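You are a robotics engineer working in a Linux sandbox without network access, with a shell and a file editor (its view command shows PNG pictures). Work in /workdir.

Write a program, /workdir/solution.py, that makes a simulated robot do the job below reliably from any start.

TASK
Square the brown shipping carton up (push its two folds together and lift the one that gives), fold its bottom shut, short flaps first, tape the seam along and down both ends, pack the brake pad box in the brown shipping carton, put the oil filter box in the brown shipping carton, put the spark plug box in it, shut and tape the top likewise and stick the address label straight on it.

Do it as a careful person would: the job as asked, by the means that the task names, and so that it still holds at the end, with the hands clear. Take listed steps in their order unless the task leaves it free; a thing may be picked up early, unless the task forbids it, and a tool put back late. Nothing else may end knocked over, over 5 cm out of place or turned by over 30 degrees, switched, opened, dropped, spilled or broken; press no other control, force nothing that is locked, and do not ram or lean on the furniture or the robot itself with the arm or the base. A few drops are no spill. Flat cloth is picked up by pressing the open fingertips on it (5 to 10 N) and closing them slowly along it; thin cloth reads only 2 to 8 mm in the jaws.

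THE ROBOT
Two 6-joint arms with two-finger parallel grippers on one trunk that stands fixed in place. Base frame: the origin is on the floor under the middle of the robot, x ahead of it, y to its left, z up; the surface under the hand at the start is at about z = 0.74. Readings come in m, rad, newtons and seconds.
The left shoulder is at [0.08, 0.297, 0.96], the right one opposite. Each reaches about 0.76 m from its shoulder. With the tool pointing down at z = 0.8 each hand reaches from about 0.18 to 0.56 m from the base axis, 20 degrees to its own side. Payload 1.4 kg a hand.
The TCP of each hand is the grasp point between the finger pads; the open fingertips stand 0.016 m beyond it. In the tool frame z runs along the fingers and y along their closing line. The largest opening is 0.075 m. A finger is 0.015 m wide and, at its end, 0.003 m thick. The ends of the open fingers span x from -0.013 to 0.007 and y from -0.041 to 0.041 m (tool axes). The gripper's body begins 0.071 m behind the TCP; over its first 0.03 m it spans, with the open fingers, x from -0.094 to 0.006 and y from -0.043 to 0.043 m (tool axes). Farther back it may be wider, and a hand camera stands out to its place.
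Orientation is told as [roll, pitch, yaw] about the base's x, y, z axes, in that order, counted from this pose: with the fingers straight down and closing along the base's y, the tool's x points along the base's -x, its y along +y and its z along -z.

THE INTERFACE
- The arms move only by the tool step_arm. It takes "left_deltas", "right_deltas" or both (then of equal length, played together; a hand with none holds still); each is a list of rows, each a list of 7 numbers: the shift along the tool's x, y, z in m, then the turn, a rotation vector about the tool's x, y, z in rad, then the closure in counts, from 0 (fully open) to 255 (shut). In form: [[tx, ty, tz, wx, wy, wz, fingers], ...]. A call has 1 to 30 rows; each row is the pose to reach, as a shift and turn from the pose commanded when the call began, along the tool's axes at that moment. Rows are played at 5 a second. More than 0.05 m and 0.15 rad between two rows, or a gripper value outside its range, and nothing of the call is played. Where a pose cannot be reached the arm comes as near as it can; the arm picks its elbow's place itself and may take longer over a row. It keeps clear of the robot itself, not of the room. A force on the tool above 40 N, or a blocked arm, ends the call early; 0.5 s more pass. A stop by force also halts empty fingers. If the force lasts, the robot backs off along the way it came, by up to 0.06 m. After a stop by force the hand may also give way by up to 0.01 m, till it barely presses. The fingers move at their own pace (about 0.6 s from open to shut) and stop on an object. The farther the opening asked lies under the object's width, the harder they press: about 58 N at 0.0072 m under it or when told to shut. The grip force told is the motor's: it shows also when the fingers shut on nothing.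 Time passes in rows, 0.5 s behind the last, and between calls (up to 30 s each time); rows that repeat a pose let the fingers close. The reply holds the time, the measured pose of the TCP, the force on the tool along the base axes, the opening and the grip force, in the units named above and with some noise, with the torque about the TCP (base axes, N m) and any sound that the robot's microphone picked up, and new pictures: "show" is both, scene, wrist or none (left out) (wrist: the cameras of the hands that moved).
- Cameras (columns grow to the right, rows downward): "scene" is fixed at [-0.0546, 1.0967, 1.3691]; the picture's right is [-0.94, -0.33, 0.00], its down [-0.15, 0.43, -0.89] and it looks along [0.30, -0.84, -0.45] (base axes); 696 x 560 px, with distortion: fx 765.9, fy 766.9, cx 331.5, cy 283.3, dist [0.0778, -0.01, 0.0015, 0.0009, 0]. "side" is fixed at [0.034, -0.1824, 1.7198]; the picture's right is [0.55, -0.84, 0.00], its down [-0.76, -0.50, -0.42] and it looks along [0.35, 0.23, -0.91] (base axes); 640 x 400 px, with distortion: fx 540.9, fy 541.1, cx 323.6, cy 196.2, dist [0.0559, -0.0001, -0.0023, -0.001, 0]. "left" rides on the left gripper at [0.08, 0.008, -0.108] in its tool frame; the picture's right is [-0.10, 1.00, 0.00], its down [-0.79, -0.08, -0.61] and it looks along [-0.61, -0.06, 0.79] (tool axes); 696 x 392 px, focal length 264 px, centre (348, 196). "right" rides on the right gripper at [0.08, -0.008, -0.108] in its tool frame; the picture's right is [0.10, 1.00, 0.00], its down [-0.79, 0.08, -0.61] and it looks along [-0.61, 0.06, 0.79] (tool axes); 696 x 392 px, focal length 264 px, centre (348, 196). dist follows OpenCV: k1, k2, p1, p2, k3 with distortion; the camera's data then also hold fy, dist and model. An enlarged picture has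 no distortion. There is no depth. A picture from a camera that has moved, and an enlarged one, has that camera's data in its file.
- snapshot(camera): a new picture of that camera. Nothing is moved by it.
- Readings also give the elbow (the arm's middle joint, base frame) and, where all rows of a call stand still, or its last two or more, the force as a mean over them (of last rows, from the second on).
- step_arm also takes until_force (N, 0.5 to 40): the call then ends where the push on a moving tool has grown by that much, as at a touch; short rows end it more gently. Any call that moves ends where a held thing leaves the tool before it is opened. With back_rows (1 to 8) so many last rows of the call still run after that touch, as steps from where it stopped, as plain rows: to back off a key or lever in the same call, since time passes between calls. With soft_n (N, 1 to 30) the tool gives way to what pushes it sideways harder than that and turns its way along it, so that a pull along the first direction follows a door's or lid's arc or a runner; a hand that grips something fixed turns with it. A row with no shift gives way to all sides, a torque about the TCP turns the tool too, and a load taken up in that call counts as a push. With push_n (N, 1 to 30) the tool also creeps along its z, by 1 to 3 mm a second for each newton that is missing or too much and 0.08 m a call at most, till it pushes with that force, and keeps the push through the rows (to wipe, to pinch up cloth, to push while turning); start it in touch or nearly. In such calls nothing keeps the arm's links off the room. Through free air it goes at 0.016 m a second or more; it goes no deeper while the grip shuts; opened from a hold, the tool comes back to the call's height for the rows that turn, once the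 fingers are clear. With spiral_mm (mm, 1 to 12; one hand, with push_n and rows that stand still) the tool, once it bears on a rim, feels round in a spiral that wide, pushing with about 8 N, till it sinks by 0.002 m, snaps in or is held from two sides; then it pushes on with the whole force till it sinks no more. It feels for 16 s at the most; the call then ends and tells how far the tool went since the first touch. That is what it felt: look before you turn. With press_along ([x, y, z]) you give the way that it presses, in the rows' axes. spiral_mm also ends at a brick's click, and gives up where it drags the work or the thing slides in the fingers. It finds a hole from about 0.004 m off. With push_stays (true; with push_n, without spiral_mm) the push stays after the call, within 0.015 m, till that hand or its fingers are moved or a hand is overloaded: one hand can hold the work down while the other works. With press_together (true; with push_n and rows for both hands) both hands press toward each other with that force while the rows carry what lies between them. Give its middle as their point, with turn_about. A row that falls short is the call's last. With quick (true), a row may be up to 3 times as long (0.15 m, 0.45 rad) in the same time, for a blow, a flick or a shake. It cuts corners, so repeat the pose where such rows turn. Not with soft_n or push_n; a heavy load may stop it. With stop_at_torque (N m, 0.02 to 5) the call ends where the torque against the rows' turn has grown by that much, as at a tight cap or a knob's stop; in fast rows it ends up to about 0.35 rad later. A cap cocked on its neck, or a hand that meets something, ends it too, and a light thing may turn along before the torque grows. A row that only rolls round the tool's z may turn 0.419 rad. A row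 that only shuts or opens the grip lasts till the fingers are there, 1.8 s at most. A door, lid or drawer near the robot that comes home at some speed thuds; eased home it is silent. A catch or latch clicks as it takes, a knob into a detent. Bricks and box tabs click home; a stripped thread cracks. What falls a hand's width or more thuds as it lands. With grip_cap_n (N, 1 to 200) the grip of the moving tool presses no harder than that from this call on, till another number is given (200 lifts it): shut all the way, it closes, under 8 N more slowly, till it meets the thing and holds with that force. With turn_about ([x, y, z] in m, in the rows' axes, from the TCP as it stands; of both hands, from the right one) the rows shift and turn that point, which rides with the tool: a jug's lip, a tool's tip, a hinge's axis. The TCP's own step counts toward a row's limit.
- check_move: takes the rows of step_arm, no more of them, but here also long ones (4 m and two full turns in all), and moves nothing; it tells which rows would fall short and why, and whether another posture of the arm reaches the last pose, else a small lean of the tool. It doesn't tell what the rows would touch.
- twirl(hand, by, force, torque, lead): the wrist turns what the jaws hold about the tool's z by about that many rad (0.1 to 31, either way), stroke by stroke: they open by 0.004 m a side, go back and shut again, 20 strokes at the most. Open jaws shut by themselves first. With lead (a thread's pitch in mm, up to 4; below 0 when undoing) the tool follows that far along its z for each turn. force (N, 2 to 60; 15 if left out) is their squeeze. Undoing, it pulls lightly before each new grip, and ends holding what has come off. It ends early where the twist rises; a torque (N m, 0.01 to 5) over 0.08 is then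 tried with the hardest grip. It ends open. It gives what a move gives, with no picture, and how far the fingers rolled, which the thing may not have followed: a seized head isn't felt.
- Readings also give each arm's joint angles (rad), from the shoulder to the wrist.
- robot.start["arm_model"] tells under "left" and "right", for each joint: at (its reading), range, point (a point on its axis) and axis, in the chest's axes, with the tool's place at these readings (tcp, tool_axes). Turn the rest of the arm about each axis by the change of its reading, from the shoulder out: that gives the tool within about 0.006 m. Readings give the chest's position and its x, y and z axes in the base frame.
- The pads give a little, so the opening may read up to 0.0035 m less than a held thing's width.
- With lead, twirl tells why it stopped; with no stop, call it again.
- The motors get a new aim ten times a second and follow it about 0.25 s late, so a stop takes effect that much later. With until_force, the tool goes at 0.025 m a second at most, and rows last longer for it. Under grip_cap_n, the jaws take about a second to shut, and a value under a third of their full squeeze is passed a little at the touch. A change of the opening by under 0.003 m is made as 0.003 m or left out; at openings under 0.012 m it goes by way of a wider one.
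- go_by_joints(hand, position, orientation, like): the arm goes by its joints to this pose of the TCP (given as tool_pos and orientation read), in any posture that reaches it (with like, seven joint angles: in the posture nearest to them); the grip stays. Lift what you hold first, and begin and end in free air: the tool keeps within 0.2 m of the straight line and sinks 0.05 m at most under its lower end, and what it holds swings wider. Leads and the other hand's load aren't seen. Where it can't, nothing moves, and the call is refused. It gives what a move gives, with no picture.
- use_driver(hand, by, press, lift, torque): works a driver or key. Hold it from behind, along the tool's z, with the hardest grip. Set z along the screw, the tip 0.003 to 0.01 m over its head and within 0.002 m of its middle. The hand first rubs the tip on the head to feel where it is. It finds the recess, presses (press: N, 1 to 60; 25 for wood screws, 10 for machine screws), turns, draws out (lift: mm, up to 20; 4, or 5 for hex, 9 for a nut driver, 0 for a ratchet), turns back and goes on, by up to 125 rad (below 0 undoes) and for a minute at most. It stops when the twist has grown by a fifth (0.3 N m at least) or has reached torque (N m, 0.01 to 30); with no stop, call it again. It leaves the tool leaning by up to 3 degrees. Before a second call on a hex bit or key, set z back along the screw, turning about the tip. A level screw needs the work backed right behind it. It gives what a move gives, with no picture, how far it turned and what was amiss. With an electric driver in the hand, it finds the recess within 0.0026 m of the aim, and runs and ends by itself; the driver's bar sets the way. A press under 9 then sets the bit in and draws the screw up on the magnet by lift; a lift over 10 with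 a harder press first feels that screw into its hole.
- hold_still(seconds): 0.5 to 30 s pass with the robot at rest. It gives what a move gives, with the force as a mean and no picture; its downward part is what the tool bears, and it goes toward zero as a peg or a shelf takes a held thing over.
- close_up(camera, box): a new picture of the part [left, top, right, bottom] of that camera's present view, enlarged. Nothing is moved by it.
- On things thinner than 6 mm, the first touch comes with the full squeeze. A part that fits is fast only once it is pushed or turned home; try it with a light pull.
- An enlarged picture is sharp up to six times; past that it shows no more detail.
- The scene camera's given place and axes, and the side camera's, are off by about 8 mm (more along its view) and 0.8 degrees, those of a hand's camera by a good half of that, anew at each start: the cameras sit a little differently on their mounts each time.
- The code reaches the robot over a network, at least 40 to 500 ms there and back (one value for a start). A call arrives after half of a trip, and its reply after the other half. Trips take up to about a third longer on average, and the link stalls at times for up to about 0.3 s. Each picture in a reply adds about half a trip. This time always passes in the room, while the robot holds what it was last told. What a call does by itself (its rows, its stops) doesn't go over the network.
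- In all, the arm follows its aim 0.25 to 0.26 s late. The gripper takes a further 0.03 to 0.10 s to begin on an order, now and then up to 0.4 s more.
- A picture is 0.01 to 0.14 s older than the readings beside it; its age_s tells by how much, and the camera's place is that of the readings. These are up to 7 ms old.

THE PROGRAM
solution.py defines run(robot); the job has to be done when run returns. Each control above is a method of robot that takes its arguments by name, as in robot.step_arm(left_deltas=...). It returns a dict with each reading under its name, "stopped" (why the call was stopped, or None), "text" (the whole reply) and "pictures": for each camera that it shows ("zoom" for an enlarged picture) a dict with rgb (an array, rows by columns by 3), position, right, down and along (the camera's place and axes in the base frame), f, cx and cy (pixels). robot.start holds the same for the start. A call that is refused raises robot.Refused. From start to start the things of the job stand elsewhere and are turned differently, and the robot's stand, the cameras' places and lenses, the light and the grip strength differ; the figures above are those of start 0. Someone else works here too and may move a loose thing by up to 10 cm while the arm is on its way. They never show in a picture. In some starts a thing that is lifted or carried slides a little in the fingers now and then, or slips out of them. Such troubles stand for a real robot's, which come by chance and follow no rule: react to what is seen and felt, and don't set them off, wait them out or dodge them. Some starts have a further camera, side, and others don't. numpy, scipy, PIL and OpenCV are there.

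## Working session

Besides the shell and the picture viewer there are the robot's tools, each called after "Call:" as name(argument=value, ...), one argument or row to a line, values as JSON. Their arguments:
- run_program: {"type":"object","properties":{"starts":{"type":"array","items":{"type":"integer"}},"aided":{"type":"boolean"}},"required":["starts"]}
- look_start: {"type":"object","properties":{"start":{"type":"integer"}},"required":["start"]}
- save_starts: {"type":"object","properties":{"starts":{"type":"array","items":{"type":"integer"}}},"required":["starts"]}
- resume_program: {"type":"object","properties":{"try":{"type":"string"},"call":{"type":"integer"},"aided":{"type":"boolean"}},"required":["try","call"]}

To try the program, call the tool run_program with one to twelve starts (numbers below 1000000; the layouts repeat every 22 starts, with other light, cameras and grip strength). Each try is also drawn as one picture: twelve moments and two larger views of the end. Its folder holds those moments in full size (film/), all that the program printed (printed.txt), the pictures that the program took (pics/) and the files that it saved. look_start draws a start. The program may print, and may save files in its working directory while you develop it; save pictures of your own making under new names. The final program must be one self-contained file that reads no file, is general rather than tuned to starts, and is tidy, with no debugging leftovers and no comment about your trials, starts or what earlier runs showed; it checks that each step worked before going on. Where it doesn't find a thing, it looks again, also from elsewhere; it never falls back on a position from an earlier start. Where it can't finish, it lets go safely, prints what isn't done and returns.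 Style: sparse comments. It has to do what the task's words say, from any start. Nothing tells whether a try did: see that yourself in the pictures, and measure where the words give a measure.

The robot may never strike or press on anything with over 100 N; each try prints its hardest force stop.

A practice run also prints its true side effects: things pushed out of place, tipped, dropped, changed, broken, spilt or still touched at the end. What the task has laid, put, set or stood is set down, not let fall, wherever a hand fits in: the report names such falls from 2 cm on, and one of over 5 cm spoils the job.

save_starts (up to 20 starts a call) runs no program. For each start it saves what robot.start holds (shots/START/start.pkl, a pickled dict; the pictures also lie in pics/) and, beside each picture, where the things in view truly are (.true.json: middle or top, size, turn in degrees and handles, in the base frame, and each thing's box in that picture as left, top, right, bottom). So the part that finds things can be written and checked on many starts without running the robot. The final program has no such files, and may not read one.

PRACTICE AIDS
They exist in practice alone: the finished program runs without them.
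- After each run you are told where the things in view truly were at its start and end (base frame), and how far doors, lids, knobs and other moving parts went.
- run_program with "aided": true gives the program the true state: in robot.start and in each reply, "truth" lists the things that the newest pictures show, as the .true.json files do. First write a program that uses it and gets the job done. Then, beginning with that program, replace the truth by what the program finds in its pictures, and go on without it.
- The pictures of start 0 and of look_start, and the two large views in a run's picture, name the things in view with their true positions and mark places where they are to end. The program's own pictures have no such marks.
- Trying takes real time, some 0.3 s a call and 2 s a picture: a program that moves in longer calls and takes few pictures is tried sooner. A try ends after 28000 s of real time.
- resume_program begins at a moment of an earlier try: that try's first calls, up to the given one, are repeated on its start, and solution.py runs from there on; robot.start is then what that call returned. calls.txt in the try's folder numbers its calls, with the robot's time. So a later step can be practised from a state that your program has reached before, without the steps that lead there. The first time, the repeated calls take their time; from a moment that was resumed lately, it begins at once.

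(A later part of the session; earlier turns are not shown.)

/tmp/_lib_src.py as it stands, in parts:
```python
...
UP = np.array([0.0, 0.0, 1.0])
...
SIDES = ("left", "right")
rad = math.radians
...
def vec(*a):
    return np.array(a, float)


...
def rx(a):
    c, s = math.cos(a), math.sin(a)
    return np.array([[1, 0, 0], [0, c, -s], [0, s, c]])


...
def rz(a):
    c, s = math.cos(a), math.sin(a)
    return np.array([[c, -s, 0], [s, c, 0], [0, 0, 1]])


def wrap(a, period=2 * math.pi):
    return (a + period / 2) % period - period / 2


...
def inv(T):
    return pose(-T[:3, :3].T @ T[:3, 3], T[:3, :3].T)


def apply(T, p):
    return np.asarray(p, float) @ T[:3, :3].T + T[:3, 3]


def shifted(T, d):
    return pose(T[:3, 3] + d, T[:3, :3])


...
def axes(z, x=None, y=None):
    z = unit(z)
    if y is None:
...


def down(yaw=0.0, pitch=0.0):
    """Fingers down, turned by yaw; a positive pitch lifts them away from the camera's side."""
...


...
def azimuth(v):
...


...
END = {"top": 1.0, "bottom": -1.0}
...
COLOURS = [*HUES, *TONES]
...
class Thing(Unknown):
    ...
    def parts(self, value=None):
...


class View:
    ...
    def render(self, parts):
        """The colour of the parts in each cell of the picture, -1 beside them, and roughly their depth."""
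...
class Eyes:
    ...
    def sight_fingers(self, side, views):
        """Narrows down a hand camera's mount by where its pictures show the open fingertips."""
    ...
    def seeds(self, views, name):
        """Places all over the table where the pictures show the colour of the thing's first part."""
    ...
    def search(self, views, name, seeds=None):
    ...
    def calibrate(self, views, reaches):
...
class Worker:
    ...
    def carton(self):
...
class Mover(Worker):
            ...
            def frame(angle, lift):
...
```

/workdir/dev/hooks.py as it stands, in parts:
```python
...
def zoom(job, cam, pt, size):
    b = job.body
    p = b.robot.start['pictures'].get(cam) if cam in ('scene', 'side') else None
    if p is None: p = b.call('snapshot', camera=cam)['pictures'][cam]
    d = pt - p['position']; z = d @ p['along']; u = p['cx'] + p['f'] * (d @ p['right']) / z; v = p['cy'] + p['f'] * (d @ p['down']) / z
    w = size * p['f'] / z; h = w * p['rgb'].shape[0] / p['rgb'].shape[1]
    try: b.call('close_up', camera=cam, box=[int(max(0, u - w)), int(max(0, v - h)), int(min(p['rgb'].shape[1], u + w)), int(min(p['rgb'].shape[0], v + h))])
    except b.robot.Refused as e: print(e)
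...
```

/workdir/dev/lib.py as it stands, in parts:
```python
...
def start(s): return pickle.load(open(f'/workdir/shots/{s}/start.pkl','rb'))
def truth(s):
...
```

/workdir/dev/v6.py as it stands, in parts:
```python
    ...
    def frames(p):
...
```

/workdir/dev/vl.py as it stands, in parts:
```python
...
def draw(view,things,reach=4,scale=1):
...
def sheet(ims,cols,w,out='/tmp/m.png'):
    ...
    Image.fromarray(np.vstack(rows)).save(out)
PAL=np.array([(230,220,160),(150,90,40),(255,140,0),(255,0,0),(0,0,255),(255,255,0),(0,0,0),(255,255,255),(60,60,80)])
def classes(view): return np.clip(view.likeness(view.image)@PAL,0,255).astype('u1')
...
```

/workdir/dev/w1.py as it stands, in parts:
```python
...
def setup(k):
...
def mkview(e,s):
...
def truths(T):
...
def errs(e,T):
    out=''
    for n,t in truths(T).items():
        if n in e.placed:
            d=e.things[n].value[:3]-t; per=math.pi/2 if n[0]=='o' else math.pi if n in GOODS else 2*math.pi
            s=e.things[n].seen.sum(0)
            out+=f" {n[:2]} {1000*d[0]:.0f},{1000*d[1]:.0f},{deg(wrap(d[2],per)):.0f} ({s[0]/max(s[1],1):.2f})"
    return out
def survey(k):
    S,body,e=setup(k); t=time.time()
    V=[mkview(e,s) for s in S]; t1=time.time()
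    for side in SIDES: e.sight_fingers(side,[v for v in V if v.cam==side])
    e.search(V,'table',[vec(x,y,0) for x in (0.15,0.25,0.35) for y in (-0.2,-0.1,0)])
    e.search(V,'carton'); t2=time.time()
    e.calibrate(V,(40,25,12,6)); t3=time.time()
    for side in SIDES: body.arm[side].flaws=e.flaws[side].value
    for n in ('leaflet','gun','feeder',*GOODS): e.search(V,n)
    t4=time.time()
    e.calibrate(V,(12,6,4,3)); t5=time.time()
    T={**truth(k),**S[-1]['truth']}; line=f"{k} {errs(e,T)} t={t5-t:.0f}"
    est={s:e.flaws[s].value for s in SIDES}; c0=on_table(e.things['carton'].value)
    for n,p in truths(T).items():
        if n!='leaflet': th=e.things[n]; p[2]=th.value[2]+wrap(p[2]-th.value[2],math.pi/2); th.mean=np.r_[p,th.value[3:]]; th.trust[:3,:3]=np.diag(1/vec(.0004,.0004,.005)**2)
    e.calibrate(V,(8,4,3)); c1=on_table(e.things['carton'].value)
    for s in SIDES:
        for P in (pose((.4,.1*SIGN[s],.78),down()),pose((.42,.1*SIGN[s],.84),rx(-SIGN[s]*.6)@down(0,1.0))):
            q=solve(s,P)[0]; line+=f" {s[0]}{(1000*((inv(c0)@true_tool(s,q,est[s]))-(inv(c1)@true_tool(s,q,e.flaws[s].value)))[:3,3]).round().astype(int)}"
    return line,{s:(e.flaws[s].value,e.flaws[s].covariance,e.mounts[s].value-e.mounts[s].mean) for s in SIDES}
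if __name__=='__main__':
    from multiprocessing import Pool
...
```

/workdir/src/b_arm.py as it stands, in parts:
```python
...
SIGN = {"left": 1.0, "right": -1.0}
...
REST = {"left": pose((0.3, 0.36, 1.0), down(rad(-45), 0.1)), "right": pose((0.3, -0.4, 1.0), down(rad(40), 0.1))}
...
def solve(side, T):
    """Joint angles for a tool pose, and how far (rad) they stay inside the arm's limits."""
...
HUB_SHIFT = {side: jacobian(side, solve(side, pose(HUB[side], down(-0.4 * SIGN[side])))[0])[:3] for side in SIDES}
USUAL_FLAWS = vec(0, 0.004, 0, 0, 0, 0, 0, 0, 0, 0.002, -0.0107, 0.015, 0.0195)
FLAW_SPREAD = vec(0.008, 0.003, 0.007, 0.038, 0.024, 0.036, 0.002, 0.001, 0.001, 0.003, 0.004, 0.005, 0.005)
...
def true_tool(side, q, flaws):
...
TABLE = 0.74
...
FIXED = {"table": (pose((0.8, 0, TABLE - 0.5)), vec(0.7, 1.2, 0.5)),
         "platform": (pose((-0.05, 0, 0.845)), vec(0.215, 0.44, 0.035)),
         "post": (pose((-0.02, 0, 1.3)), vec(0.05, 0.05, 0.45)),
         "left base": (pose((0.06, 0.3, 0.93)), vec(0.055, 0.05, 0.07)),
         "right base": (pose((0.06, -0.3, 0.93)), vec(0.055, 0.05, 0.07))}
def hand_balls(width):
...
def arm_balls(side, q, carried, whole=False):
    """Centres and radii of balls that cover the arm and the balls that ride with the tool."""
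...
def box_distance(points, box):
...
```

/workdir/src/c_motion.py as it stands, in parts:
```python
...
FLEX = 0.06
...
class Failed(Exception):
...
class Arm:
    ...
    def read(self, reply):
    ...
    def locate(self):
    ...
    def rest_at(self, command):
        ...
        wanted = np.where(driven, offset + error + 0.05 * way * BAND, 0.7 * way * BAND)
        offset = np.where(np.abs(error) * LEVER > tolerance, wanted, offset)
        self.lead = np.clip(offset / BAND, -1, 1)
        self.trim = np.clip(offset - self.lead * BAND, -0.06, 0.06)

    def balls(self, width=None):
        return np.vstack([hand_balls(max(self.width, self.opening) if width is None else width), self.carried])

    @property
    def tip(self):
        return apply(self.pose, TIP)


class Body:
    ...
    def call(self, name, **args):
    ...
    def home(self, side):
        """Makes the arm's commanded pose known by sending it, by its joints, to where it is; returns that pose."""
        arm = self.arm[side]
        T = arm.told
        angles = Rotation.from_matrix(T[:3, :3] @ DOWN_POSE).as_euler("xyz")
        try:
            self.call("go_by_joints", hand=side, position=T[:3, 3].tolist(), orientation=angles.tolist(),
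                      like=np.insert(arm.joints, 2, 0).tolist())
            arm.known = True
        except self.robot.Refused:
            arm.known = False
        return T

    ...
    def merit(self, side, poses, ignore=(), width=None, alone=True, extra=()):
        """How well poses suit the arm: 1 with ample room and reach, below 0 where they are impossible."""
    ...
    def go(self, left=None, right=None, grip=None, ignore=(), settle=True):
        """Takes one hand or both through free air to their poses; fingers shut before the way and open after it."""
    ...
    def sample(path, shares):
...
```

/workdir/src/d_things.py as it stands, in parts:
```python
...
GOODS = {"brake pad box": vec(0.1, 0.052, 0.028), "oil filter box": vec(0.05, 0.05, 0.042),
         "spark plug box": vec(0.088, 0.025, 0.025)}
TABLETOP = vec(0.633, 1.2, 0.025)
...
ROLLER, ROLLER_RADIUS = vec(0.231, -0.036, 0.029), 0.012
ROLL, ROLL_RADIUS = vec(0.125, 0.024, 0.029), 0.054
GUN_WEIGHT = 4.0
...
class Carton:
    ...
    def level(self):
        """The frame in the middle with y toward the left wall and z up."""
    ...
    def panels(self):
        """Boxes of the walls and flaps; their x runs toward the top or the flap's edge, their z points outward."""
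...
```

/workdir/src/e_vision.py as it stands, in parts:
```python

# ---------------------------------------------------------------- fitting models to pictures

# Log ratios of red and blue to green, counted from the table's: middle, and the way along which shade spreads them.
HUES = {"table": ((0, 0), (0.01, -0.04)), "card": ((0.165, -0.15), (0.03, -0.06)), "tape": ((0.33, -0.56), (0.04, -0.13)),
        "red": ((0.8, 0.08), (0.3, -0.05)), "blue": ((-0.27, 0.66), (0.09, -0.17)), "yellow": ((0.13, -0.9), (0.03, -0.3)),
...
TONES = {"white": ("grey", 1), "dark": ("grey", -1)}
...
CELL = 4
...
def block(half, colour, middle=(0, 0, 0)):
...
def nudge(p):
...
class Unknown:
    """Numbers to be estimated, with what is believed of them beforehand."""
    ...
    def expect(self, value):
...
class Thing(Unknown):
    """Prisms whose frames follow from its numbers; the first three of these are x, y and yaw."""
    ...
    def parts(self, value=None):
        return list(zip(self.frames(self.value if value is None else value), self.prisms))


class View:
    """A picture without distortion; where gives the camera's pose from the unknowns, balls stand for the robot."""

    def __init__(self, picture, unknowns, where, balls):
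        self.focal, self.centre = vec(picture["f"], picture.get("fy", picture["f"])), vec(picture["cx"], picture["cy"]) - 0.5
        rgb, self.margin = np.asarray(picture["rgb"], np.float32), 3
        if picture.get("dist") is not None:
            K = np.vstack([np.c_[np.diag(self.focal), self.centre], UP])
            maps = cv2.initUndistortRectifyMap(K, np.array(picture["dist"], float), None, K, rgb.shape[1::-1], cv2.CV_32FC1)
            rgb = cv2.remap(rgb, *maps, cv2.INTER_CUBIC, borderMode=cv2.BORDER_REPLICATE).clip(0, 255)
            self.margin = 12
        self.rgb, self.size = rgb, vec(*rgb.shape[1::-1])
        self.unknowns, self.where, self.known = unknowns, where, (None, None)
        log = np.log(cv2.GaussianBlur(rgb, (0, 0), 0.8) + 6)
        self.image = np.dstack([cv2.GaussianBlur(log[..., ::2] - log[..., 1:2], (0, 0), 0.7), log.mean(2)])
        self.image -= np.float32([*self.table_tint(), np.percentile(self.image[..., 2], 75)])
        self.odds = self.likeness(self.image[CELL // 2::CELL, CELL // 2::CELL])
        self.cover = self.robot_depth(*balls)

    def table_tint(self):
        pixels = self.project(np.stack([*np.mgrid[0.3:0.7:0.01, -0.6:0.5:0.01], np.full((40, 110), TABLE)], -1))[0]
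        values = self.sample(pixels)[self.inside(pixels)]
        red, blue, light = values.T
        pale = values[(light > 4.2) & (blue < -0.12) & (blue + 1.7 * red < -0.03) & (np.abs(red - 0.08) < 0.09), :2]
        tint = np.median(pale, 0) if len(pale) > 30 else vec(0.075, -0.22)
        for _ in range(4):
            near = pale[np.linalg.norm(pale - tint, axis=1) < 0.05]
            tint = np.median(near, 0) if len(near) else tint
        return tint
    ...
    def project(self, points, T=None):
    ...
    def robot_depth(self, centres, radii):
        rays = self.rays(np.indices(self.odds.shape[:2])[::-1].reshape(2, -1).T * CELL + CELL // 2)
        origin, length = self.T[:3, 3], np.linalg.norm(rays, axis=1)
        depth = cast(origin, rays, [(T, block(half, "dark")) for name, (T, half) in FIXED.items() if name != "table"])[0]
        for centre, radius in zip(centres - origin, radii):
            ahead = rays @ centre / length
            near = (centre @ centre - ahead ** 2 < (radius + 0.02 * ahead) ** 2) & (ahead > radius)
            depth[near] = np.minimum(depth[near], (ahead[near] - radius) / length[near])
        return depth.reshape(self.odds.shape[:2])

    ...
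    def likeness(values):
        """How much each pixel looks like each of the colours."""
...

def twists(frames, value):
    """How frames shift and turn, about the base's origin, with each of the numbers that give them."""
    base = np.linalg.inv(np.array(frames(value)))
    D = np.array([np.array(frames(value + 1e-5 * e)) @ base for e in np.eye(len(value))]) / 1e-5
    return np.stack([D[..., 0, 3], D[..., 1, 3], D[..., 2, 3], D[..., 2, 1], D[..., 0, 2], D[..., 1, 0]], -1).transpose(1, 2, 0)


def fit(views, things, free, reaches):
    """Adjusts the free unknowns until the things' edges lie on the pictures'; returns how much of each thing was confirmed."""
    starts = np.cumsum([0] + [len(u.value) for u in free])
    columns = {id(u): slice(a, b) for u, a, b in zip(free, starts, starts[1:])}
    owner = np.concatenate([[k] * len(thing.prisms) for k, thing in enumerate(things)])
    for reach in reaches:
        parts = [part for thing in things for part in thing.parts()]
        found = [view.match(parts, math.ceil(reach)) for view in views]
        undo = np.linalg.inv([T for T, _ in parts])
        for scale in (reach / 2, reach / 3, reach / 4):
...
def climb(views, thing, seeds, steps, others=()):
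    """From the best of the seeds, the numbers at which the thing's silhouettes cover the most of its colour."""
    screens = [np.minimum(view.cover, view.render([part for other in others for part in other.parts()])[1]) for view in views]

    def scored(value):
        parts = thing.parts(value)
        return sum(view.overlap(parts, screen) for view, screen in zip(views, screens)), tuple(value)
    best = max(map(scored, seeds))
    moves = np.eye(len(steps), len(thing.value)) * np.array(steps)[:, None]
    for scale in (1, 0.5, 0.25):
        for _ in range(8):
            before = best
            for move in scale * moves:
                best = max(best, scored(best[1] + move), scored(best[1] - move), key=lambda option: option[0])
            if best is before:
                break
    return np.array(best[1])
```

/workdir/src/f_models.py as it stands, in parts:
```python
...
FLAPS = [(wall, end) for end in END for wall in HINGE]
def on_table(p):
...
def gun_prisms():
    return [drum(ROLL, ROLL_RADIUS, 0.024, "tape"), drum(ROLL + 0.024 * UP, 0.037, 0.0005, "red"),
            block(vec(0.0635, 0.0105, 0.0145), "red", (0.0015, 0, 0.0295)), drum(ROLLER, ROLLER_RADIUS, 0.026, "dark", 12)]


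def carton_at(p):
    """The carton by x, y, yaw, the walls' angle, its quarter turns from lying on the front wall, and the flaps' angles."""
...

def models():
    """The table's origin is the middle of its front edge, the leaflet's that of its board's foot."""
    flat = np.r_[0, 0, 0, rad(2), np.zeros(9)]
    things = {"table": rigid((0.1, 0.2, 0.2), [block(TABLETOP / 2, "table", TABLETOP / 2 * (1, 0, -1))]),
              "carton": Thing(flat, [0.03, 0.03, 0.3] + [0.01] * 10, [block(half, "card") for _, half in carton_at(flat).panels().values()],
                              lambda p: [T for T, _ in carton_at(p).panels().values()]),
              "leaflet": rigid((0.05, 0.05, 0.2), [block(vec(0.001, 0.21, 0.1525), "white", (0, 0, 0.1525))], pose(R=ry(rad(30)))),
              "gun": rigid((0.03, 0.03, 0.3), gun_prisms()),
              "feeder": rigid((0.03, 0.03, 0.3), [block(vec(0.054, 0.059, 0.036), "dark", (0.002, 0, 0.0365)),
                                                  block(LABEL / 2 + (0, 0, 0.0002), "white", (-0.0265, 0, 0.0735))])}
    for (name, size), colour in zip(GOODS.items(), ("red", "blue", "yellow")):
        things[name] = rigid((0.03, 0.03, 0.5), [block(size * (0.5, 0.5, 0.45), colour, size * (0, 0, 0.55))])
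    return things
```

```bash
cd /workdir/dev; cat > w8.py <<'E'
from w1 import *
ims=[]
for k in map(int,sys.argv[1:]):
    S,body,e=setup(k); V=[mkview(e,s) for s in S]
    for side in SIDES: e.sight_fingers(side,[v for v in V if v.cam==side])
    e.search(V,'table',[vec(x,y,0) for x in (0.15,0.25,0.35) for y in (-0.2,-0.1,0)]); e.search(V,'carton'); e.calibrate(V,(40,25,12,6))
    for n in ('leaflet','gun'): e.search(V,n)
    print(k,e.things['table'].value,e.things['table'].seen.sum(0),[s[:3] for s in e.seeds(V,'feeder')[1::3]],truths({**truth(k),**S[-1]['truth']})['feeder'])
    for v in [v for v in V if v.cam=='right'][2:4]+[v for v in V if v.cam=='scene'][:1]: ims+=[draw(v,[e.things[n] for n in e.placed]),classes(v)]
sheet(ims,6,260)
E
python3 w8.py 10 12 16
```

```text
10 [ 0.2394 -0.179   0.0106] [ 681. 1431.] [array([0.804, 0.326, 0.   ]), array([ 0.452, -0.338,  0.   ]), array([ 0.844, -0.002,  0.   ]), array([ 0.844, -0.274,  0.   ])] [ 0.494  -0.428  -0.3142]Traceback (most recent call last):
  File "/workdir/dev/w8.py", line 9, in <module>
    for v in [v for v in V if v.cam=='right'][2:4]+[v for v in V if v.cam=='scene'][:1]: ims+=[draw(v,[e.things[n] for n in e.placed]),classes(v)]
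                                                                                                                                       ~~~~~~~^^^
  File "/workdir/dev/vl.py", line 22, in classes
    def classes(view): return np.clip(view.likeness(view.image)@PAL,0,255).astype('u1')
                                      ~~~~~~~~~~~~~~~~~~~~~~~~~^~~~
ValueError: matmul: Input operand 1 has a mismatch in its core dimension 0, with gufunc signature (n?,k),(k,m?)->(n?,m?) (size 9 is different from 10)
```

View /tmp/m.png

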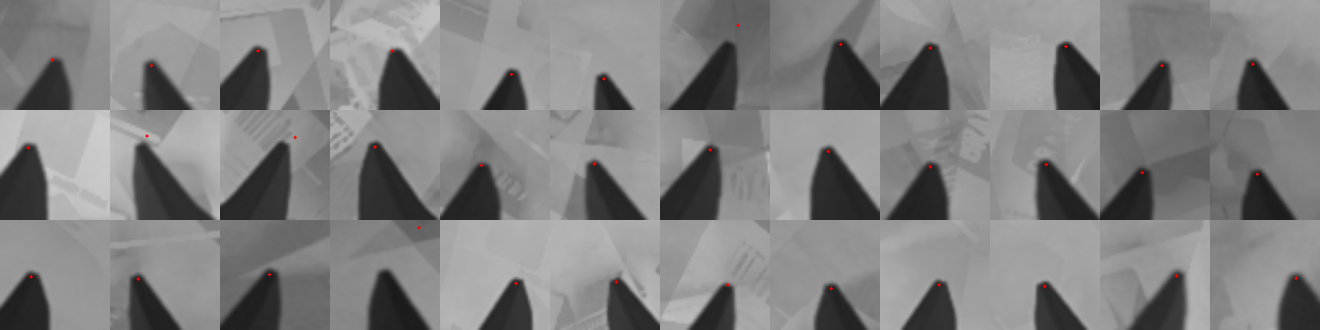

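```bash
cd /workdir/dev; sed -i 's/(255,255,0),(0,0,0),(255,255,255),(60,60,80)/(255,255,0),(0,120,0),(0,0,0),(255,255,255),(90,60,160)/' vl.py; python3 w8.py 10 12 16
```

```text
10 [ 0.2394 -0.179   0.0106] [ 681. 1431.] [array([0.804, 0.326, 0.   ]), array([ 0.452, -0.338,  0.   ]), array([ 0.844, -0.002,  0.   ]), array([ 0.844, -0.274,  0.   ])] [ 0.494  -0.428  -0.3142]
12 [ 0.2803 -0.0403 -0.0746] [1827. 2247.] [array([ 0.556, -0.354,  0.   ]), array([ 0.844, -0.514,  0.   ]), array([0.788, 0.27 , 0.   ]), array([0.844, 0.478, 0.   ])] [ 0.592  -0.33   -0.2793]
16 [ 0.3127 -0.0273 -0.0094] [1685. 1943.] [array([ 0.508, -0.226,  0.   ]), array([0.764, 0.518, 0.   ]), array([0.844, 0.502, 0.   ]), array([0.532, 0.534, 0.   ])] [ 0.531  -0.283  -0.0175]
```

View /tmp/m.png

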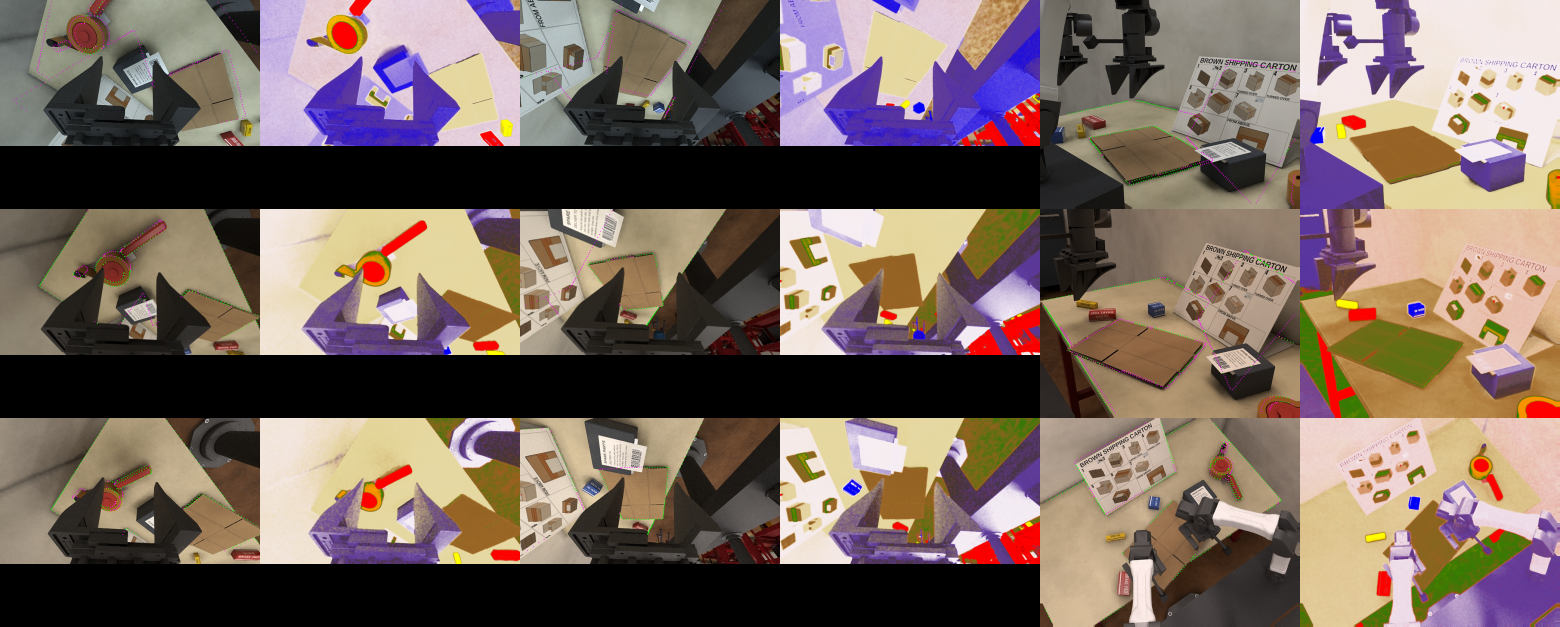

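```bash
cd /workdir/dev; cat > w9.py <<'E'
from w1 import *
def one(k):
    S,body,e=setup(k); V=[mkview(e,s) for s in S]
    for side in SIDES: e.sight_fingers(side,[v for v in V if v.cam==side])
    e.search(V,'table',[vec(x,y,0) for x in (0.15,0.25,0.35) for y in (-0.2,-0.1,0)]); e.search(V,'carton'); e.calibrate(V,(40,25,12,6))
    for n in ('leaflet','gun'): e.search(V,n)
    out={}
    for v in V:
        col,d=v.render([p for n in e.placed for p in e.things[n].parts()]); log=np.log(cv2.GaussianBlur(v.rgb,(0,0),1)+6)[2::4,2::4]
        im=np.dstack([log[...,::2]-log[...,1:2],log.mean(2)]); row=[]
        for c in ('table','card','white'):
            m=(col==COLOURS.index(c))&(d<v.cover); row+=list(np.median(im[m],0)) if m.sum()>300 else [np.nan]*3
        out.setdefault(v.cam,[]).append(row)
    return out
if __name__=='__main__':
    from multiprocessing import Pool
    import warnings; warnings.simplefilter('ignore')
    R=Pool(2).map(one,range(22)); np.set_printoptions(precision=2)
    print(np.array(R[3]['left']))
    for cam in ('left','right','scene','side'):
        M=np.array([np.nanmedian(r[cam],0) for r in R]); D=np.array([np.nanstd(r[cam],0) for r in R])
        M[:,3:]-=np.tile(M[:,:3],2)
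        print(cam,'mean',np.nanmean(M,0),'\n sd',np.nanstd(M,0),'\n min',np.nanmin(M,0),'\n max',np.nanmax(M,0),'\n within',np.nanmean(D,0))
E
python3 w9.py
```

```text
[[ 0.07 -0.22  5.19  0.21 -0.37  4.83  0.05 -0.11  5.21]
 [ 0.07 -0.22  5.28  0.2  -0.36  4.98   nan   nan   nan]
 [ 0.07 -0.22  5.25  0.21 -0.37  4.94   nan   nan   nan]
 [ 0.08 -0.23  5.19  0.21 -0.37  4.94  0.04 -0.1   5.43]
 [ 0.08 -0.23  5.21  0.21 -0.37  4.97  0.05 -0.1   5.33]
 [ 0.08 -0.22  5.13  0.22 -0.38  4.74   nan   nan   nan]
 [ 0.08 -0.22  5.26  0.21 -0.37  4.97   nan   nan   nan]]
left mean [ 0.08 -0.22  5.04  0.14 -0.13 -0.31 -0.03  0.12  0.07] 
 sd [0.04 0.03 0.11 0.01 0.01 0.04 0.01 0.02 0.07] 
 min [-0.02 -0.31  4.84  0.13 -0.15 -0.42 -0.03  0.01 -0.14] 
 max [ 0.15 -0.17  5.21  0.15 -0.12 -0.24  0.    0.13  0.16] 
 within [0.   0.01 0.06 0.   0.   0.06 0.   0.   0.09]
right mean [ 0.08 -0.22  5.01  0.15 -0.13 -0.3  -0.03  0.12  0.04] 
 sd [0.04 0.03 0.09 0.01 0.01 0.05 0.01 0.02 0.18] 
 min [-0.03 -0.29  4.81  0.14 -0.15 -0.4  -0.03  0.06 -0.7 ] 
 max [ 0.15 -0.13  5.23  0.15 -0.12 -0.2  -0.    0.15  0.27] 
 within [0.   0.01 0.05 0.   0.   0.06 0.   0.01 0.14]
scene mean [ 0.08 -0.22  5.01  0.15 -0.13 -0.32 -0.03  0.13  0.13] 
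 sd [0.03 0.03 0.09 0.01 0.01 0.03 0.   0.01 0.05] 
 min [ 0.02 -0.29  4.88  0.13 -0.14 -0.37 -0.04  0.12  0.05] 
 max [ 0.17 -0.19  5.2   0.15 -0.11 -0.27 -0.03  0.15  0.23] 
 within [0.   0.   0.01 0.   0.   0.03 0.   0.   0.02]
side mean [ 0.08 -0.23  4.99  0.15 -0.13 -0.34 -0.03  0.12  0.1 ] 
 sd [0.03 0.03 0.11 0.   0.01 0.04 0.01 0.03 0.06] 
 min [ 0.01 -0.28  4.81  0.13 -0.14 -0.45 -0.04  0.01 -0.03] 
 max [ 0.16 -0.18  5.24  0.16 -0.12 -0.25  0.    0.15  0.21] 
 within [0.   0.   0.01 0.   0.   0.02 0.   0.   0.01]
```

```bash
cd /workdir; python3 - <<'E'
p='src/e_vision.py'; s=open(p).read()
a=s.index("        self.image -= np.float32([*self.table_tint()"); b=s.index("    @property\n    def T(self)")
s=s[:a]+'''        self.cover = self.robot_depth(*balls)

    def balance(self, tint):
        self.image -= np.float32(tint)
        self.odds = self.likeness(self.image[CELL // 2::CELL, CELL // 2::CELL])

    def table_pixels(self):
        pixels, depth = self.project(np.stack([*np.mgrid[0.25:0.8:0.01, -0.6:0.5:0.01], np.full((55, 110), TABLE)], -1))
        return self.sample(pixels)[self.visible(pixels, depth)]

'''+s[b:]
s=s.replace('''        rays = self.rays(np.indices(self.odds.shape[:2])[::-1].reshape(2, -1).T * CELL + CELL // 2)
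''','''        cells = np.indices(self.image.shape[:2])[::-1, CELL // 2::CELL, CELL // 2::CELL]
        rays = self.rays(cells.reshape(2, -1).T)
''').replace("return depth.reshape(self.odds.shape[:2])","return depth.reshape(cells.shape[1:])")
s=s.replace('''def twists(frames, value):''','''def table_tint(views):
    """The table's colour to one camera: the one that is common in its pictures along with the card's and the leaflet's."""
    values = np.vstack([view.table_pixels() for view in views] + [TABLE_TINT])
    values = values[values[:, 2] > 4.2]
    tints = np.moveaxis(np.mgrid[-0.3:0.3:0.005, -0.3:0.3:0.005], 0, -1)
    score = -(tints ** 2).sum(-1) / 0.06 ** 2 / 2
    for offset, weight in (((0, 0), 2), ((0.145, -0.13), 1), ((-0.03, 0.125), 0.5)):
        counts = np.histogram2d(*(values[:, :2] - TABLE_TINT[:2] - offset).T, np.arange(121) * 0.005 - 0.3025)[0]
        score += weight * np.log(ndimage.gaussian_filter(counts, 2.5) / len(values) + 3e-5)
    tint = TABLE_TINT[:2] + tints.reshape(-1, 2)[score.argmax()]
    return np.median(values[np.argsort(np.linalg.norm(values[:, :2] - tint, axis=1))[:1 + len(values) // 4]], 0)


def twists(frames, value):''')
s=s.replace('''# Log ratios of red and blue to green, counted from the table's: middle, and the way along which shade spreads them.
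''','''# Colours are log ratios of red and blue to green, and log brightness. Hues count from the table's: middle, and spread by shade.
TABLE_TINT = vec(0.08, -0.22, 5.0)
''')
s=s.replace('''        return list(zip(self.frames(self.value if value is None else value), self.prisms))
''','''        return list(zip(self.frames(self.value if value is None else value), self.prisms))

    def confirmed(self, doubt=0.0):
        """The share of its visible edges that the last fit found; with few of them in view, rather the doubt."""
        found, visible = self.seen.sum(0)
        return (found + 12 * doubt) / (visible + 12)
''')
s=s.replace("lie on the pictures'; returns how much of each thing was confirmed.","lie on the pictures'.")
s=s.replace('''    """From the best of the seeds, the numbers at which the thing's silhouettes cover the most of its colour."""''','''    """From the best of the seeds, the numbers at which the thing's silhouettes cover the most of its colour."""''')
s=s.replace('''    moves = np.eye(len(steps), len(thing.value)) * np.array(steps)[:, None]
''','''    moves = np.diag(steps)[np.flatnonzero(steps)]
''').replace('''                best = max(best, scored(best[1] + move), scored(best[1] - move), key=lambda option: option[0])
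''','''                better = max(scored(best[1] + move), scored(best[1] - move))
                best = better if better[0] > best[0] + 0.001 * abs(best[0]) else best
''')
open(p,'w').write(s)

p='src/f_models.py'; s=open(p).read()
s=s.replace('''def models():''','''def carton_numbers(carton):
    T = carton.T
    turns = round(math.atan2(-T[2, 0], T[2, 2]) / (math.pi / 2)) % 4
    return np.r_[T[:2, 3], azimuth(carton.level()[:3, 0]), carton.angle, turns, [carton.flaps[flap] for flap in FLAPS]]


def held_gun(arm, H):
    """The gun in the jaws, where it can pivot about their closing line more easily than move otherwise."""
    return Thing(np.zeros(6), (0.004, 0.002, 0.004, 0.02, 0.15, 0.02), gun_prisms(), lambda p: [arm.pose @ nudge(p) @ inv(H)] * 4)


def models():''')
s=s.replace("[0.03, 0.03, 0.3] + [0.01] * 10","[0.03, 0.03, 0.3, 0.1, 0.001] + [0.1] * 8")
s=s.replace("block(vec(0.0635, 0.0105, 0.0145)","block(vec(0.0635, 0.0095, 0.0145)")
open(p,'w').write(s)
p='src/d_things.py'; s=open(p).read()
s=s.replace("ROLL, ROLL_RADIUS = vec(0.125, 0.024, 0.029)","ROLL, ROLL_RADIUS = vec(0.128, 0.0255, 0.029)")
open(p,'w').write(s)
p='src/b_arm.py'; s=open(p).read()
s=s.replace("USUAL_FLAWS = vec(0, 0.004, 0, 0, 0, 0, 0, 0, 0, 0.002, -0.0107, 0.015, 0.0195)","USUAL_FLAWS = vec(0, 0.006, 0, 0, 0, 0, 0, 0, 0, 0.0025, -0.011, 0.017, 0.02)")
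open(p,'w').write(s)
E
cat > src/g_eyes.py <<'E'


# ---------------------------------------------------------------- looking

RACK = np.array([(-0.025, y, -0.066, 0.011) for y in np.linspace(-0.04, 0.04, 9)])
YAWS = {"carton": (-45, 61), "gun": (-45, 76), "feeder": (-30, 31), "leaflet": (0, 1)}
# Where the left hand looks from: place, and yaw, pitch and roll in degrees. The right hand mirrors it.
LOOKOUTS = [{side: pose((x, SIGN[side] * (y + 0.04) - 0.04, z), rx(SIGN[side] * rad(roll)) @ down(SIGN[side] * rad(yaw), rad(pitch)))
             for side in SIDES}
            for x, y, z, yaw, pitch, roll in ((0.26, 0.42, 0.98, 20, 0, 0), (0.42, 0.42, 0.96, -35, 0, 10), (0.44, 0.24, 0.97, -95, -5, -10),
                                              (0.42, 0.14, 0.93, -20, 15, -40), (0.27, 0.14, 0.99, -15, 0, 0), (0.36, 0.27, 0.9, -30, 20, 25),
                                              (0.36, 0.22, 0.9, -30, 42, 0))]


class Eyes:
    def __init__(self, body):
        self.body, self.things, self.placed = body, models(), []
        self.carton, self.views, self.lens, self.tints = None, [], {}, {}
        self.flaws = {side: Unknown(USUAL_FLAWS, FLAW_SPREAD) for side in SIDES}
        self.mounts = {camera: Unknown(np.zeros(6), vec(3, 3, 6.5, 5, 5, 5) * (0.001 if camera in SIDES else 0.0018))
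                       for camera in body.robot.start["pictures"]}

    def view(self, camera, picture=None):
        arms = self.body.arm
        picture = picture or self.body.call("snapshot", camera=camera)["pictures"][camera]
        C = pose(picture["position"], axes(picture["along"], x=picture["right"]))
        balls = [arm_balls(side, arm.q, np.vstack([hand_balls(arm.width), RACK]), whole=True) for side, arm in arms.items()]
        balls = np.vstack([centres[0] for centres, _ in balls]), np.concatenate([radii for _, radii in balls])
        if camera not in SIDES:
            return View(picture, [self.mounts[camera], Unknown(np.zeros(6), 0.0001)], lambda mount, play: C @ nudge(mount + play), balls)
        q, M = arms[camera].joints - FLEX * arms[camera].strain, inv(arms[camera].told) @ C
        self.lens[camera] = M
        return View(picture, [self.mounts[camera], self.flaws[camera], Unknown(np.zeros(6), 0.0022)],
                    lambda mount, flaws, play: true_tool(camera, q + play, flaws) @ M @ nudge(mount), balls)

    def snap(self):
        self.views = [self.view(camera) for camera in self.tints]
        for view, tint in zip(self.views, self.tints.values()):
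            view.balance(tint)

    def sight_fingers(self, side, views):
        """Narrows down a hand camera's mount by where its pictures show the open fingertips."""
        mount, light = self.mounts[side], np.percentile([np.exp(view.image[..., 2]) for view in views], 70, axis=0)

        def tips(p):
            return views[0].project([(0.0045, y, 0.014) for y in (-0.0395, 0.0395)], self.lens[side] @ nudge(p))[0].ravel()
        found = []
        for u, v in np.int32(tips(mount.mean).reshape(2, 2)) - 28:
            window = light[v:v + 56, u:u + 56]
            blobs = ndimage.label(window < np.percentile(window, (2, 75)).mean())[0]
            rows, columns = np.nonzero(blobs == np.bincount(blobs[-1], blobs[-1] > 0).argmax())
            found += [u + columns[:25].mean(), v + rows[:25].mean()]
        miss = found - tips(mount.mean)
        if np.abs(miss).max() < 25:
            J = np.array([tips(mount.mean + 1e-5 * e) - tips(mount.mean) for e in np.eye(6)]).T / 1e-5
            mount.trust = mount.trust + J.T @ J
            mount.expect(mount.mean + np.linalg.solve(mount.trust, J.T @ miss))

    def survey(self):
        body = self.body
        body.boxes["unseen"] = pose((0.8, 0, TABLE)), vec(0.7, 1.2, 0.08)
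        views = {camera: [self.view(camera, picture)] for camera, picture in body.robot.start["pictures"].items()}
        for k, lookout in enumerate(LOOKOUTS):
            body.go(**lookout, settle=False)
            for camera in SIDES if k else views:
                views[camera].append(self.view(camera))
        self.calibrate(views)
        for side, arm in body.arm.items():
            arm.flaws = self.flaws[side].value
            arm.locate()
            arm.rest_at(arm.command)
        self.note()
        for name in [name for name in self.placed[1:] if self.things[name].confirmed() < 0.4]:
            self.look(name)

    def calibrate(self, views):
        """Finds all the things, and with them how the cameras sit and how far the arms' readings are off."""
        for camera, own in views.items():
            self.tints[camera] = table_tint(own)
            for view in own:
                view.balance(self.tints[camera])
            if camera in SIDES:
                self.sight_fingers(camera, own)
        self.views = list(itertools.chain(*views.values()))
        self.search("table", [vec(x, y, 0) for x in (0.15, 0.25, 0.35) for y in (-0.2, -0.1, 0)])
        for names, reaches in ((["carton"], (40, 25, 12, 6)), (["leaflet", "gun", "feeder", *GOODS], (16, 10, 6, 4, 3))):
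            for name in names:
                self.search(name, self.seeds(name))
            things = [self.things[name] for name in self.placed]
            fit(self.views, things, list({id(u): u for view in self.views for u in view.unknowns}.values()) + things, reaches)

    def others(self, name):
        return [self.things[other] for other in self.placed if other not in (name, "table")]

    def seeds(self, name):
        """Places all over the table where the pictures show the colour of the thing's first part."""
        thing = self.things[name]
        colour = thing.prisms[0].colour
        points = np.vstack([apply(T, prism.edges[:, 0]) for T, prism in thing.parts(np.r_[0, 0, 0, thing.value[3:]]) if prism.colour == colour])
        mark = (points.min(0) + points.max(0)) / 2
        grid = np.stack([*np.mgrid[0.15:0.85:0.008, -0.85:0.65:0.008], np.full((88, 188), mark[2])], -1)
        votes, voters = np.zeros(grid.shape[:2]), np.full(grid.shape[:2], 0.5)
        for view in self.views:
            pixels, depth = view.project(grid)
            column, row = np.moveaxis(np.clip(pixels, 0, view.size - CELL).astype(int) // CELL, -1, 0)
            free = view.visible(pixels, depth) & (depth < view.render([part for other in self.others(name) for part in other.parts()])[1][row, column] + 0.05)
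            votes += free * view.odds[row, column, colour]
            voters += free
        votes *= box_distance(grid, (self.pose("table") @ pose(TABLETOP / 2 * (1, 0, 0)), TABLETOP / 2 + UP)) < -0.01
        votes = ndimage.gaussian_filter(votes / voters, np.median(np.ptp(points, 0)) / 0.02)
        peaks = np.argsort(-(votes * (votes == ndimage.maximum_filter(votes, 9))).ravel())[:4]
        return [np.r_[(spot - rz(yaw) @ mark)[:2], yaw, thing.value[3:]] for spot in grid.reshape(-1, 3)[peaks]
                for yaw in np.radians(np.arange(*YAWS.get(name, (-90, 90)), 15))]

    def search(self, name, seeds):
        thing, steps = self.things[name], vec(0.016, 0.016, 0.12)
        if name == "carton":
            steps = carton_steps(seeds[0]) if self.carton else np.r_[steps, np.zeros(10)]
            thing.trust = np.diag(1 / (steps / 2 + 0.003) ** 2)
        # Beside the table, walls and the robot are as grey as the leaflet and the feeder.
        for view in self.views if self.placed else ():
            view.odds[view.render(self.things["table"].parts())[0] < 0, -len(TONES):] = 0.25
        thing.expect(climb(self.views, thing, seeds, steps, self.others(name)))
        self.placed += [name] * (name not in self.placed)

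    def refine(self, name, reaches=(12, 6, 3)):
        things = [self.things[name] for name in self.placed]
        fit(self.views, things, [self.things[name]] + [view.unknowns[-1] for view in self.views], reaches)
        return self.things[name].confirmed()

    def find(self, name):
        """Looks for a thing in the last pictures: where it is expected, where it last was, and all over the table."""
        thing, results = self.things[name], []
        guesses = [carton_numbers(self.carton), thing.value] if name == "carton" else [thing.value]
        for method, guess in itertools.product(("edges", "near", "anywhere"), guesses):
            thing.expect(guess)
            if method != "edges" or name == "carton":
                self.search(name, self.seeds(name) if method == "anywhere" else [guess])
            results.append((self.refine(name), tuple(thing.value)))
            if results[-1][0] > 0.55:
                break
        share, value = max(results)
        thing.expect(value if share > 0.4 else guesses[-1])
        self.share = share  # dev
        if name == "carton" and share > 0.4:
            self.carton = carton_at(thing.value)
        return share > 0.4

    def look(self, name="carton"):
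        """Finds a thing anew, if need be from elsewhere, and any other that is no longer where it was."""
        body = self.body
        for lookout in ({}, REST, *({side: shifted(T, 0.06 * UP) for side, T in lookout.items()} for lookout in LOOKOUTS[:4])):
            free = {side: T for side, T in lookout.items() if not body.arm[side].busy() and body.merit(side, [T], alone=False) > 0.5}
            if free:
                body.go(**free, settle=False)
            elif lookout:
                continue
            self.snap()
            if self.find(name):
                break
        else:
            raise Failed(f"the {name} is not to be seen")
        for other in [other for other in self.placed if other not in (name, "table", "held gun") and self.things[other].confirmed(1) < 0.35]:
            self.find(other)
        self.note()

    def pose(self, name):
        return self.carton.level() if name == "carton" else on_table(self.things[name].value)

    def note(self):
        """Hands the things' places on as obstacles for the arms."""
        self.carton = self.carton or carton_at(self.things["carton"].value)
        boxes = {**FIXED, **{"carton " + name: box for name, box in self.carton.panels().items()}}
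        for name in self.placed:
            if name in GOODS:
                boxes[name] = self.pose(name) @ pose(GOODS[name] / 2 * UP), GOODS[name] / 2
            elif name in OBSTACLES:
                boxes.update(OBSTACLES[name](self.pose(name)))
        self.body.boxes = boxes

    def take(self, name):
        self.placed.remove(name)
        self.note()

    def put(self, name, T):
        self.things[name].expect((*T[:2, 3], azimuth(T[:3, 0])))
        self.placed += [name] * (name not in self.placed)
        self.note()

    def gun_in_hand(self, H):
        """Finds the carton and, since the gun may have pivoted in the jaws, the hand's pose in the gun's frame."""
        gun = self.things["held gun"] = held_gun(self.body.right, H)
        self.placed.append("held gun")
        try:
            self.look()
            gun.value = climb(self.views, gun, [vec(0, 0, 0, 0, a, 0) for a in np.linspace(-0.6, 0.6, 13)], vec(0, 0, 0, 0, 0.05, 0), self.others("held gun"))
            if self.refine("held gun") < 0.25:
                raise Failed("the tape gun is not to be seen in the hand")
        finally:
            self.take("held gun")
        return H @ inv(nudge(gun.value))
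E
cat >> src/d_things.py <<'E'


OBSTACLES = {"gun": gun_boxes, "feeder": feeder_boxes, "leaflet": leaflet_boxes}
E
python3 - <<'E'
p='/workdir/src/c_motion.py'; s=open(p).read()
s=s.replace('''    def balls(self, width=None):''','''    def busy(self):
        return self.push.any() or len(self.carried) > 0

    def balls(self, width=None):''')
open(p,'w').write(s)
p='/workdir/dev/w1.py'; s=open(p).read()
a=s.index("    for side in SIDES: e.sight_fingers"); b=s.index("    T={**truth(k)")
s=s[:a]+'''    e.calibrate(grouped(V)); t5=time.time()
'''+s[b:]
s=s.replace("def survey(k):","def grouped(V): return {c:[v for v in V if v.cam==c] for c in dict.fromkeys(v.cam for v in V)}\ndef refit(e,r):\n    th=[e.things[n] for n in e.placed]; fit(e.views,th,list({id(u):u for v in e.views for u in v.unknowns}.values())+th,r)\ndef survey(k):")
s=s.replace("e.calibrate(V,(8,4,3))","refit(e,(8,4,3))")
s=s.replace('''    return out
def grouped''','''    return out+f" L({e.things['leaflet'].confirmed():.2f})"
def grouped''')
s=s.replace('''line+=f" {s[0]}{(1000*((inv(c0)@true_tool(s,q,est[s]))-(inv(c1)@true_tool(s,q,e.flaws[s].value)))[:3,3]).round().astype(int)}"''','''line+=f" {1000*np.linalg.norm(((inv(c0)@true_tool(s,q,est[s]))-(inv(c1)@true_tool(s,q,e.flaws[s].value)))[:3,3]):.0f}"''')
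s=s.replace('''            out+=f" {n[:2]}''','''            if n=='gun' or np.abs(d[:2]).max()>0.0035 or abs(wrap(d[2],per))>0.04 or s[0]<0.6*s[1]: out+=f" {n[:2]}''')
open(p,'w').write(s)
E
cd dev; python3 w1.py | head -22
```

```text
0  gu 0,1,0 L(0.92) t=8 0 1 1 1
1  gu 2,0,0 L(0.83) t=8 1 1 0 0
2  gu 3,2,1 L(0.78) t=8 0 1 0 0
3  gu 3,0,1 le 5,-1,0 L(0.87) t=8 0 0 0 0
4  gu 4,1,0 L(0.81) t=8 0 0 0 1
5  gu 1,-1,1 L(0.81) t=8 0 0 0 0
6  gu 1,-1,0 L(0.77) t=8 0 1 0 0
7  gu 1,0,0 L(0.93) t=8 0 0 0 0
8  gu 1,1,1 L(0.89) t=8 0 0 0 0
9  gu -1,-1,0 L(0.90) t=8 0 1 0 0
10  gu 3,0,1 L(0.92) t=8 0 0 0 0
11  gu 1,1,0 L(0.77) t=8 1 1 0 0
12  gu 2,0,0 L(0.16) t=8 0 0 0 0
13  gu 0,2,0 L(0.91) t=8 0 0 0 0
14  gu 1,1,0 le 4,-1,-1 L(0.74) t=8 0 0 1 1
15  gu 0,1,1 L(0.91) t=8 0 0 1 1
16  gu 1,0,1 L(0.92) t=8 0 0 0 1
17  gu 2,1,0 L(0.70) t=8 0 0 1 1
18  gu -1,1,0 L(0.76) t=8 0 0 0 0
19  gu 2,0,1 L(0.82) t=8 1 1 0 0
20  gu 1,-1,1 L(0.84) t=8 1 1 0 0
21  sp -4,2,0 fe -4,0,0 gu -2,0,1 L(0.88) t=8 0 1 0 1
```

```bash
cd /workdir; sed -i 's/np.mgrid\[0.15:0.85:0.008, -0.85:0.65:0.008\], np.full((88, 188)/np.mgrid[0.15:0.95:0.008, -0.85:0.65:0.008], np.full((100, 188)/' src/g_eyes.py; cd dev; python3 w1.py 12 3 16 17 20 7| head -6; cat > w8.py <<'E'
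from w1 import *
ims=[]
for k in map(int,sys.argv[1:]):
    S,body,e=setup(k); V=[mkview(e,s) for s in S]; e.calibrate(grouped(V))
    print(k,e.things['table'].value,e.things['leaflet'].value,e.seeds('leaflet'))
    for v in [v for v in V if v.cam=='right'][4:6]+[v for v in V if v.cam=='scene'][:1]: ims+=[draw(v,[e.things[n] for n in e.placed]),classes(v)]
sheet(ims,6,260)
E
python3 w8.py 12
```

```text
12  gu 2,0,0 L(0.16) t=8 0 0 0 0
3  gu 3,0,1 le 5,-1,0 L(0.87) t=8 0 0 0 0
16  gu 1,0,1 L(0.92) t=8 0 0 0 1
17  gu 2,1,0 L(0.70) t=8 0 0 1 1
20  gu 1,-1,1 L(0.84) t=8 1 1 0 0
7  gu 1,0,0 L(0.93) t=8 0 0 0 0
12 [ 0.2795 -0.0397 -0.0775] [ 0.6511 -0.1484 -0.4733] [array([ 0.6018, -0.178 ,  0.    ]), array([0.8658, 0.462 , 0.    ]), array([0.8658, 0.47  , 0.    ]), array([0.8658, 0.478 , 0.    ])]
```

View /tmp/m.png

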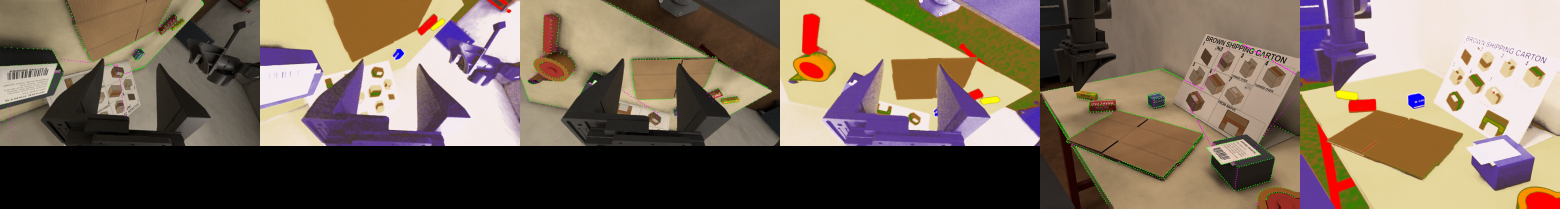

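```bash
cd /workdir; python3 - <<'E'
p='src/g_eyes.py'; s=open(p).read()
s=s.replace(''', "feeder": (-30, 31), "leaflet": (0, 1)}''',''', "feeder": (-30, 31)}''')
s=s.replace('''        thing = self.things[name]
        colour = thing.prisms[0].colour
''','''        thing = self.things[name]
        if name == "leaflet":
            table = self.things["table"].value
            return [table + rz(table[2]) @ vec(x, y, 0) for x in np.arange(0.25, 0.6, 0.04) for y in np.arange(-0.35, 0.36, 0.07)]
        colour = thing.prisms[0].colour
''')
s=s.replace('["leaflet", "gun", "feeder", *GOODS]','["gun", "feeder", "leaflet", *GOODS]')
open(p,'w').write(s)
p='src/f_models.py'; s=open(p).read()
s=s.replace('''def held_gun(''','''def carton_steps(p):
    """Search steps for the carton's numbers: only the flaps at its upper end may have moved."""
    return np.r_[0.016, 0.016, 0.12, 0.12, 0, [0.3 * (round(p[4]) % 4 == 2 + END[end]) for _, end in FLAPS]]


def held_gun(''')
open(p,'w').write(s)
E
cd dev; python3 w1.py | head -22 | cut -c1-50 | paste - -
```

```text
0  gu 0,1,0 L(0.92) t=8 0 1 1 1	1  gu 2,0,0 L(0.83) t=8 1 1 0 0
2  gu 3,2,1 L(0.78) t=8 0 1 0 0	3  gu 3,0,1 le 5,-1,0 L(0.87) t=8 0 0 0 0
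4  gu 4,1,0 L(0.81) t=8 0 0 0 1	5  gu 1,-1,1 L(0.81) t=8 0 0 0 0
6  gu 1,-1,0 L(0.77) t=8 0 1 0 0	7  gu 1,0,0 L(0.93) t=8 0 0 0 0
8  gu 1,1,1 L(0.89) t=9 0 0 0 0	9  gu -1,-1,0 L(0.90) t=8 0 1 0 0
10  gu 3,0,1 L(0.92) t=8 0 0 0 0	11  gu 1,1,0 L(0.77) t=9 1 1 0 0
12  gu 3,0,0 L(0.84) t=10 0 0 0 0	13  gu 0,2,0 L(0.91) t=10 0 0 0 0
14  gu 1,1,0 le 4,-1,-1 L(0.74) t=9 0 0 1 1	15  gu 0,1,1 L(0.91) t=10 0 0 1 1
16  gu 1,0,1 L(0.92) t=10 0 0 0 1	17  gu 2,1,0 L(0.70) t=10 0 0 1 1
18  gu -1,1,0 L(0.74) t=10 0 0 0 0	19  gu 2,0,1 L(0.82) t=9 1 1 0 0
20  gu 1,-1,1 L(0.84) t=9 1 1 0 0	21  sp -4,2,0 fe -4,0,0 gu -2,0,1 L(0.88) t=10 0 1
```

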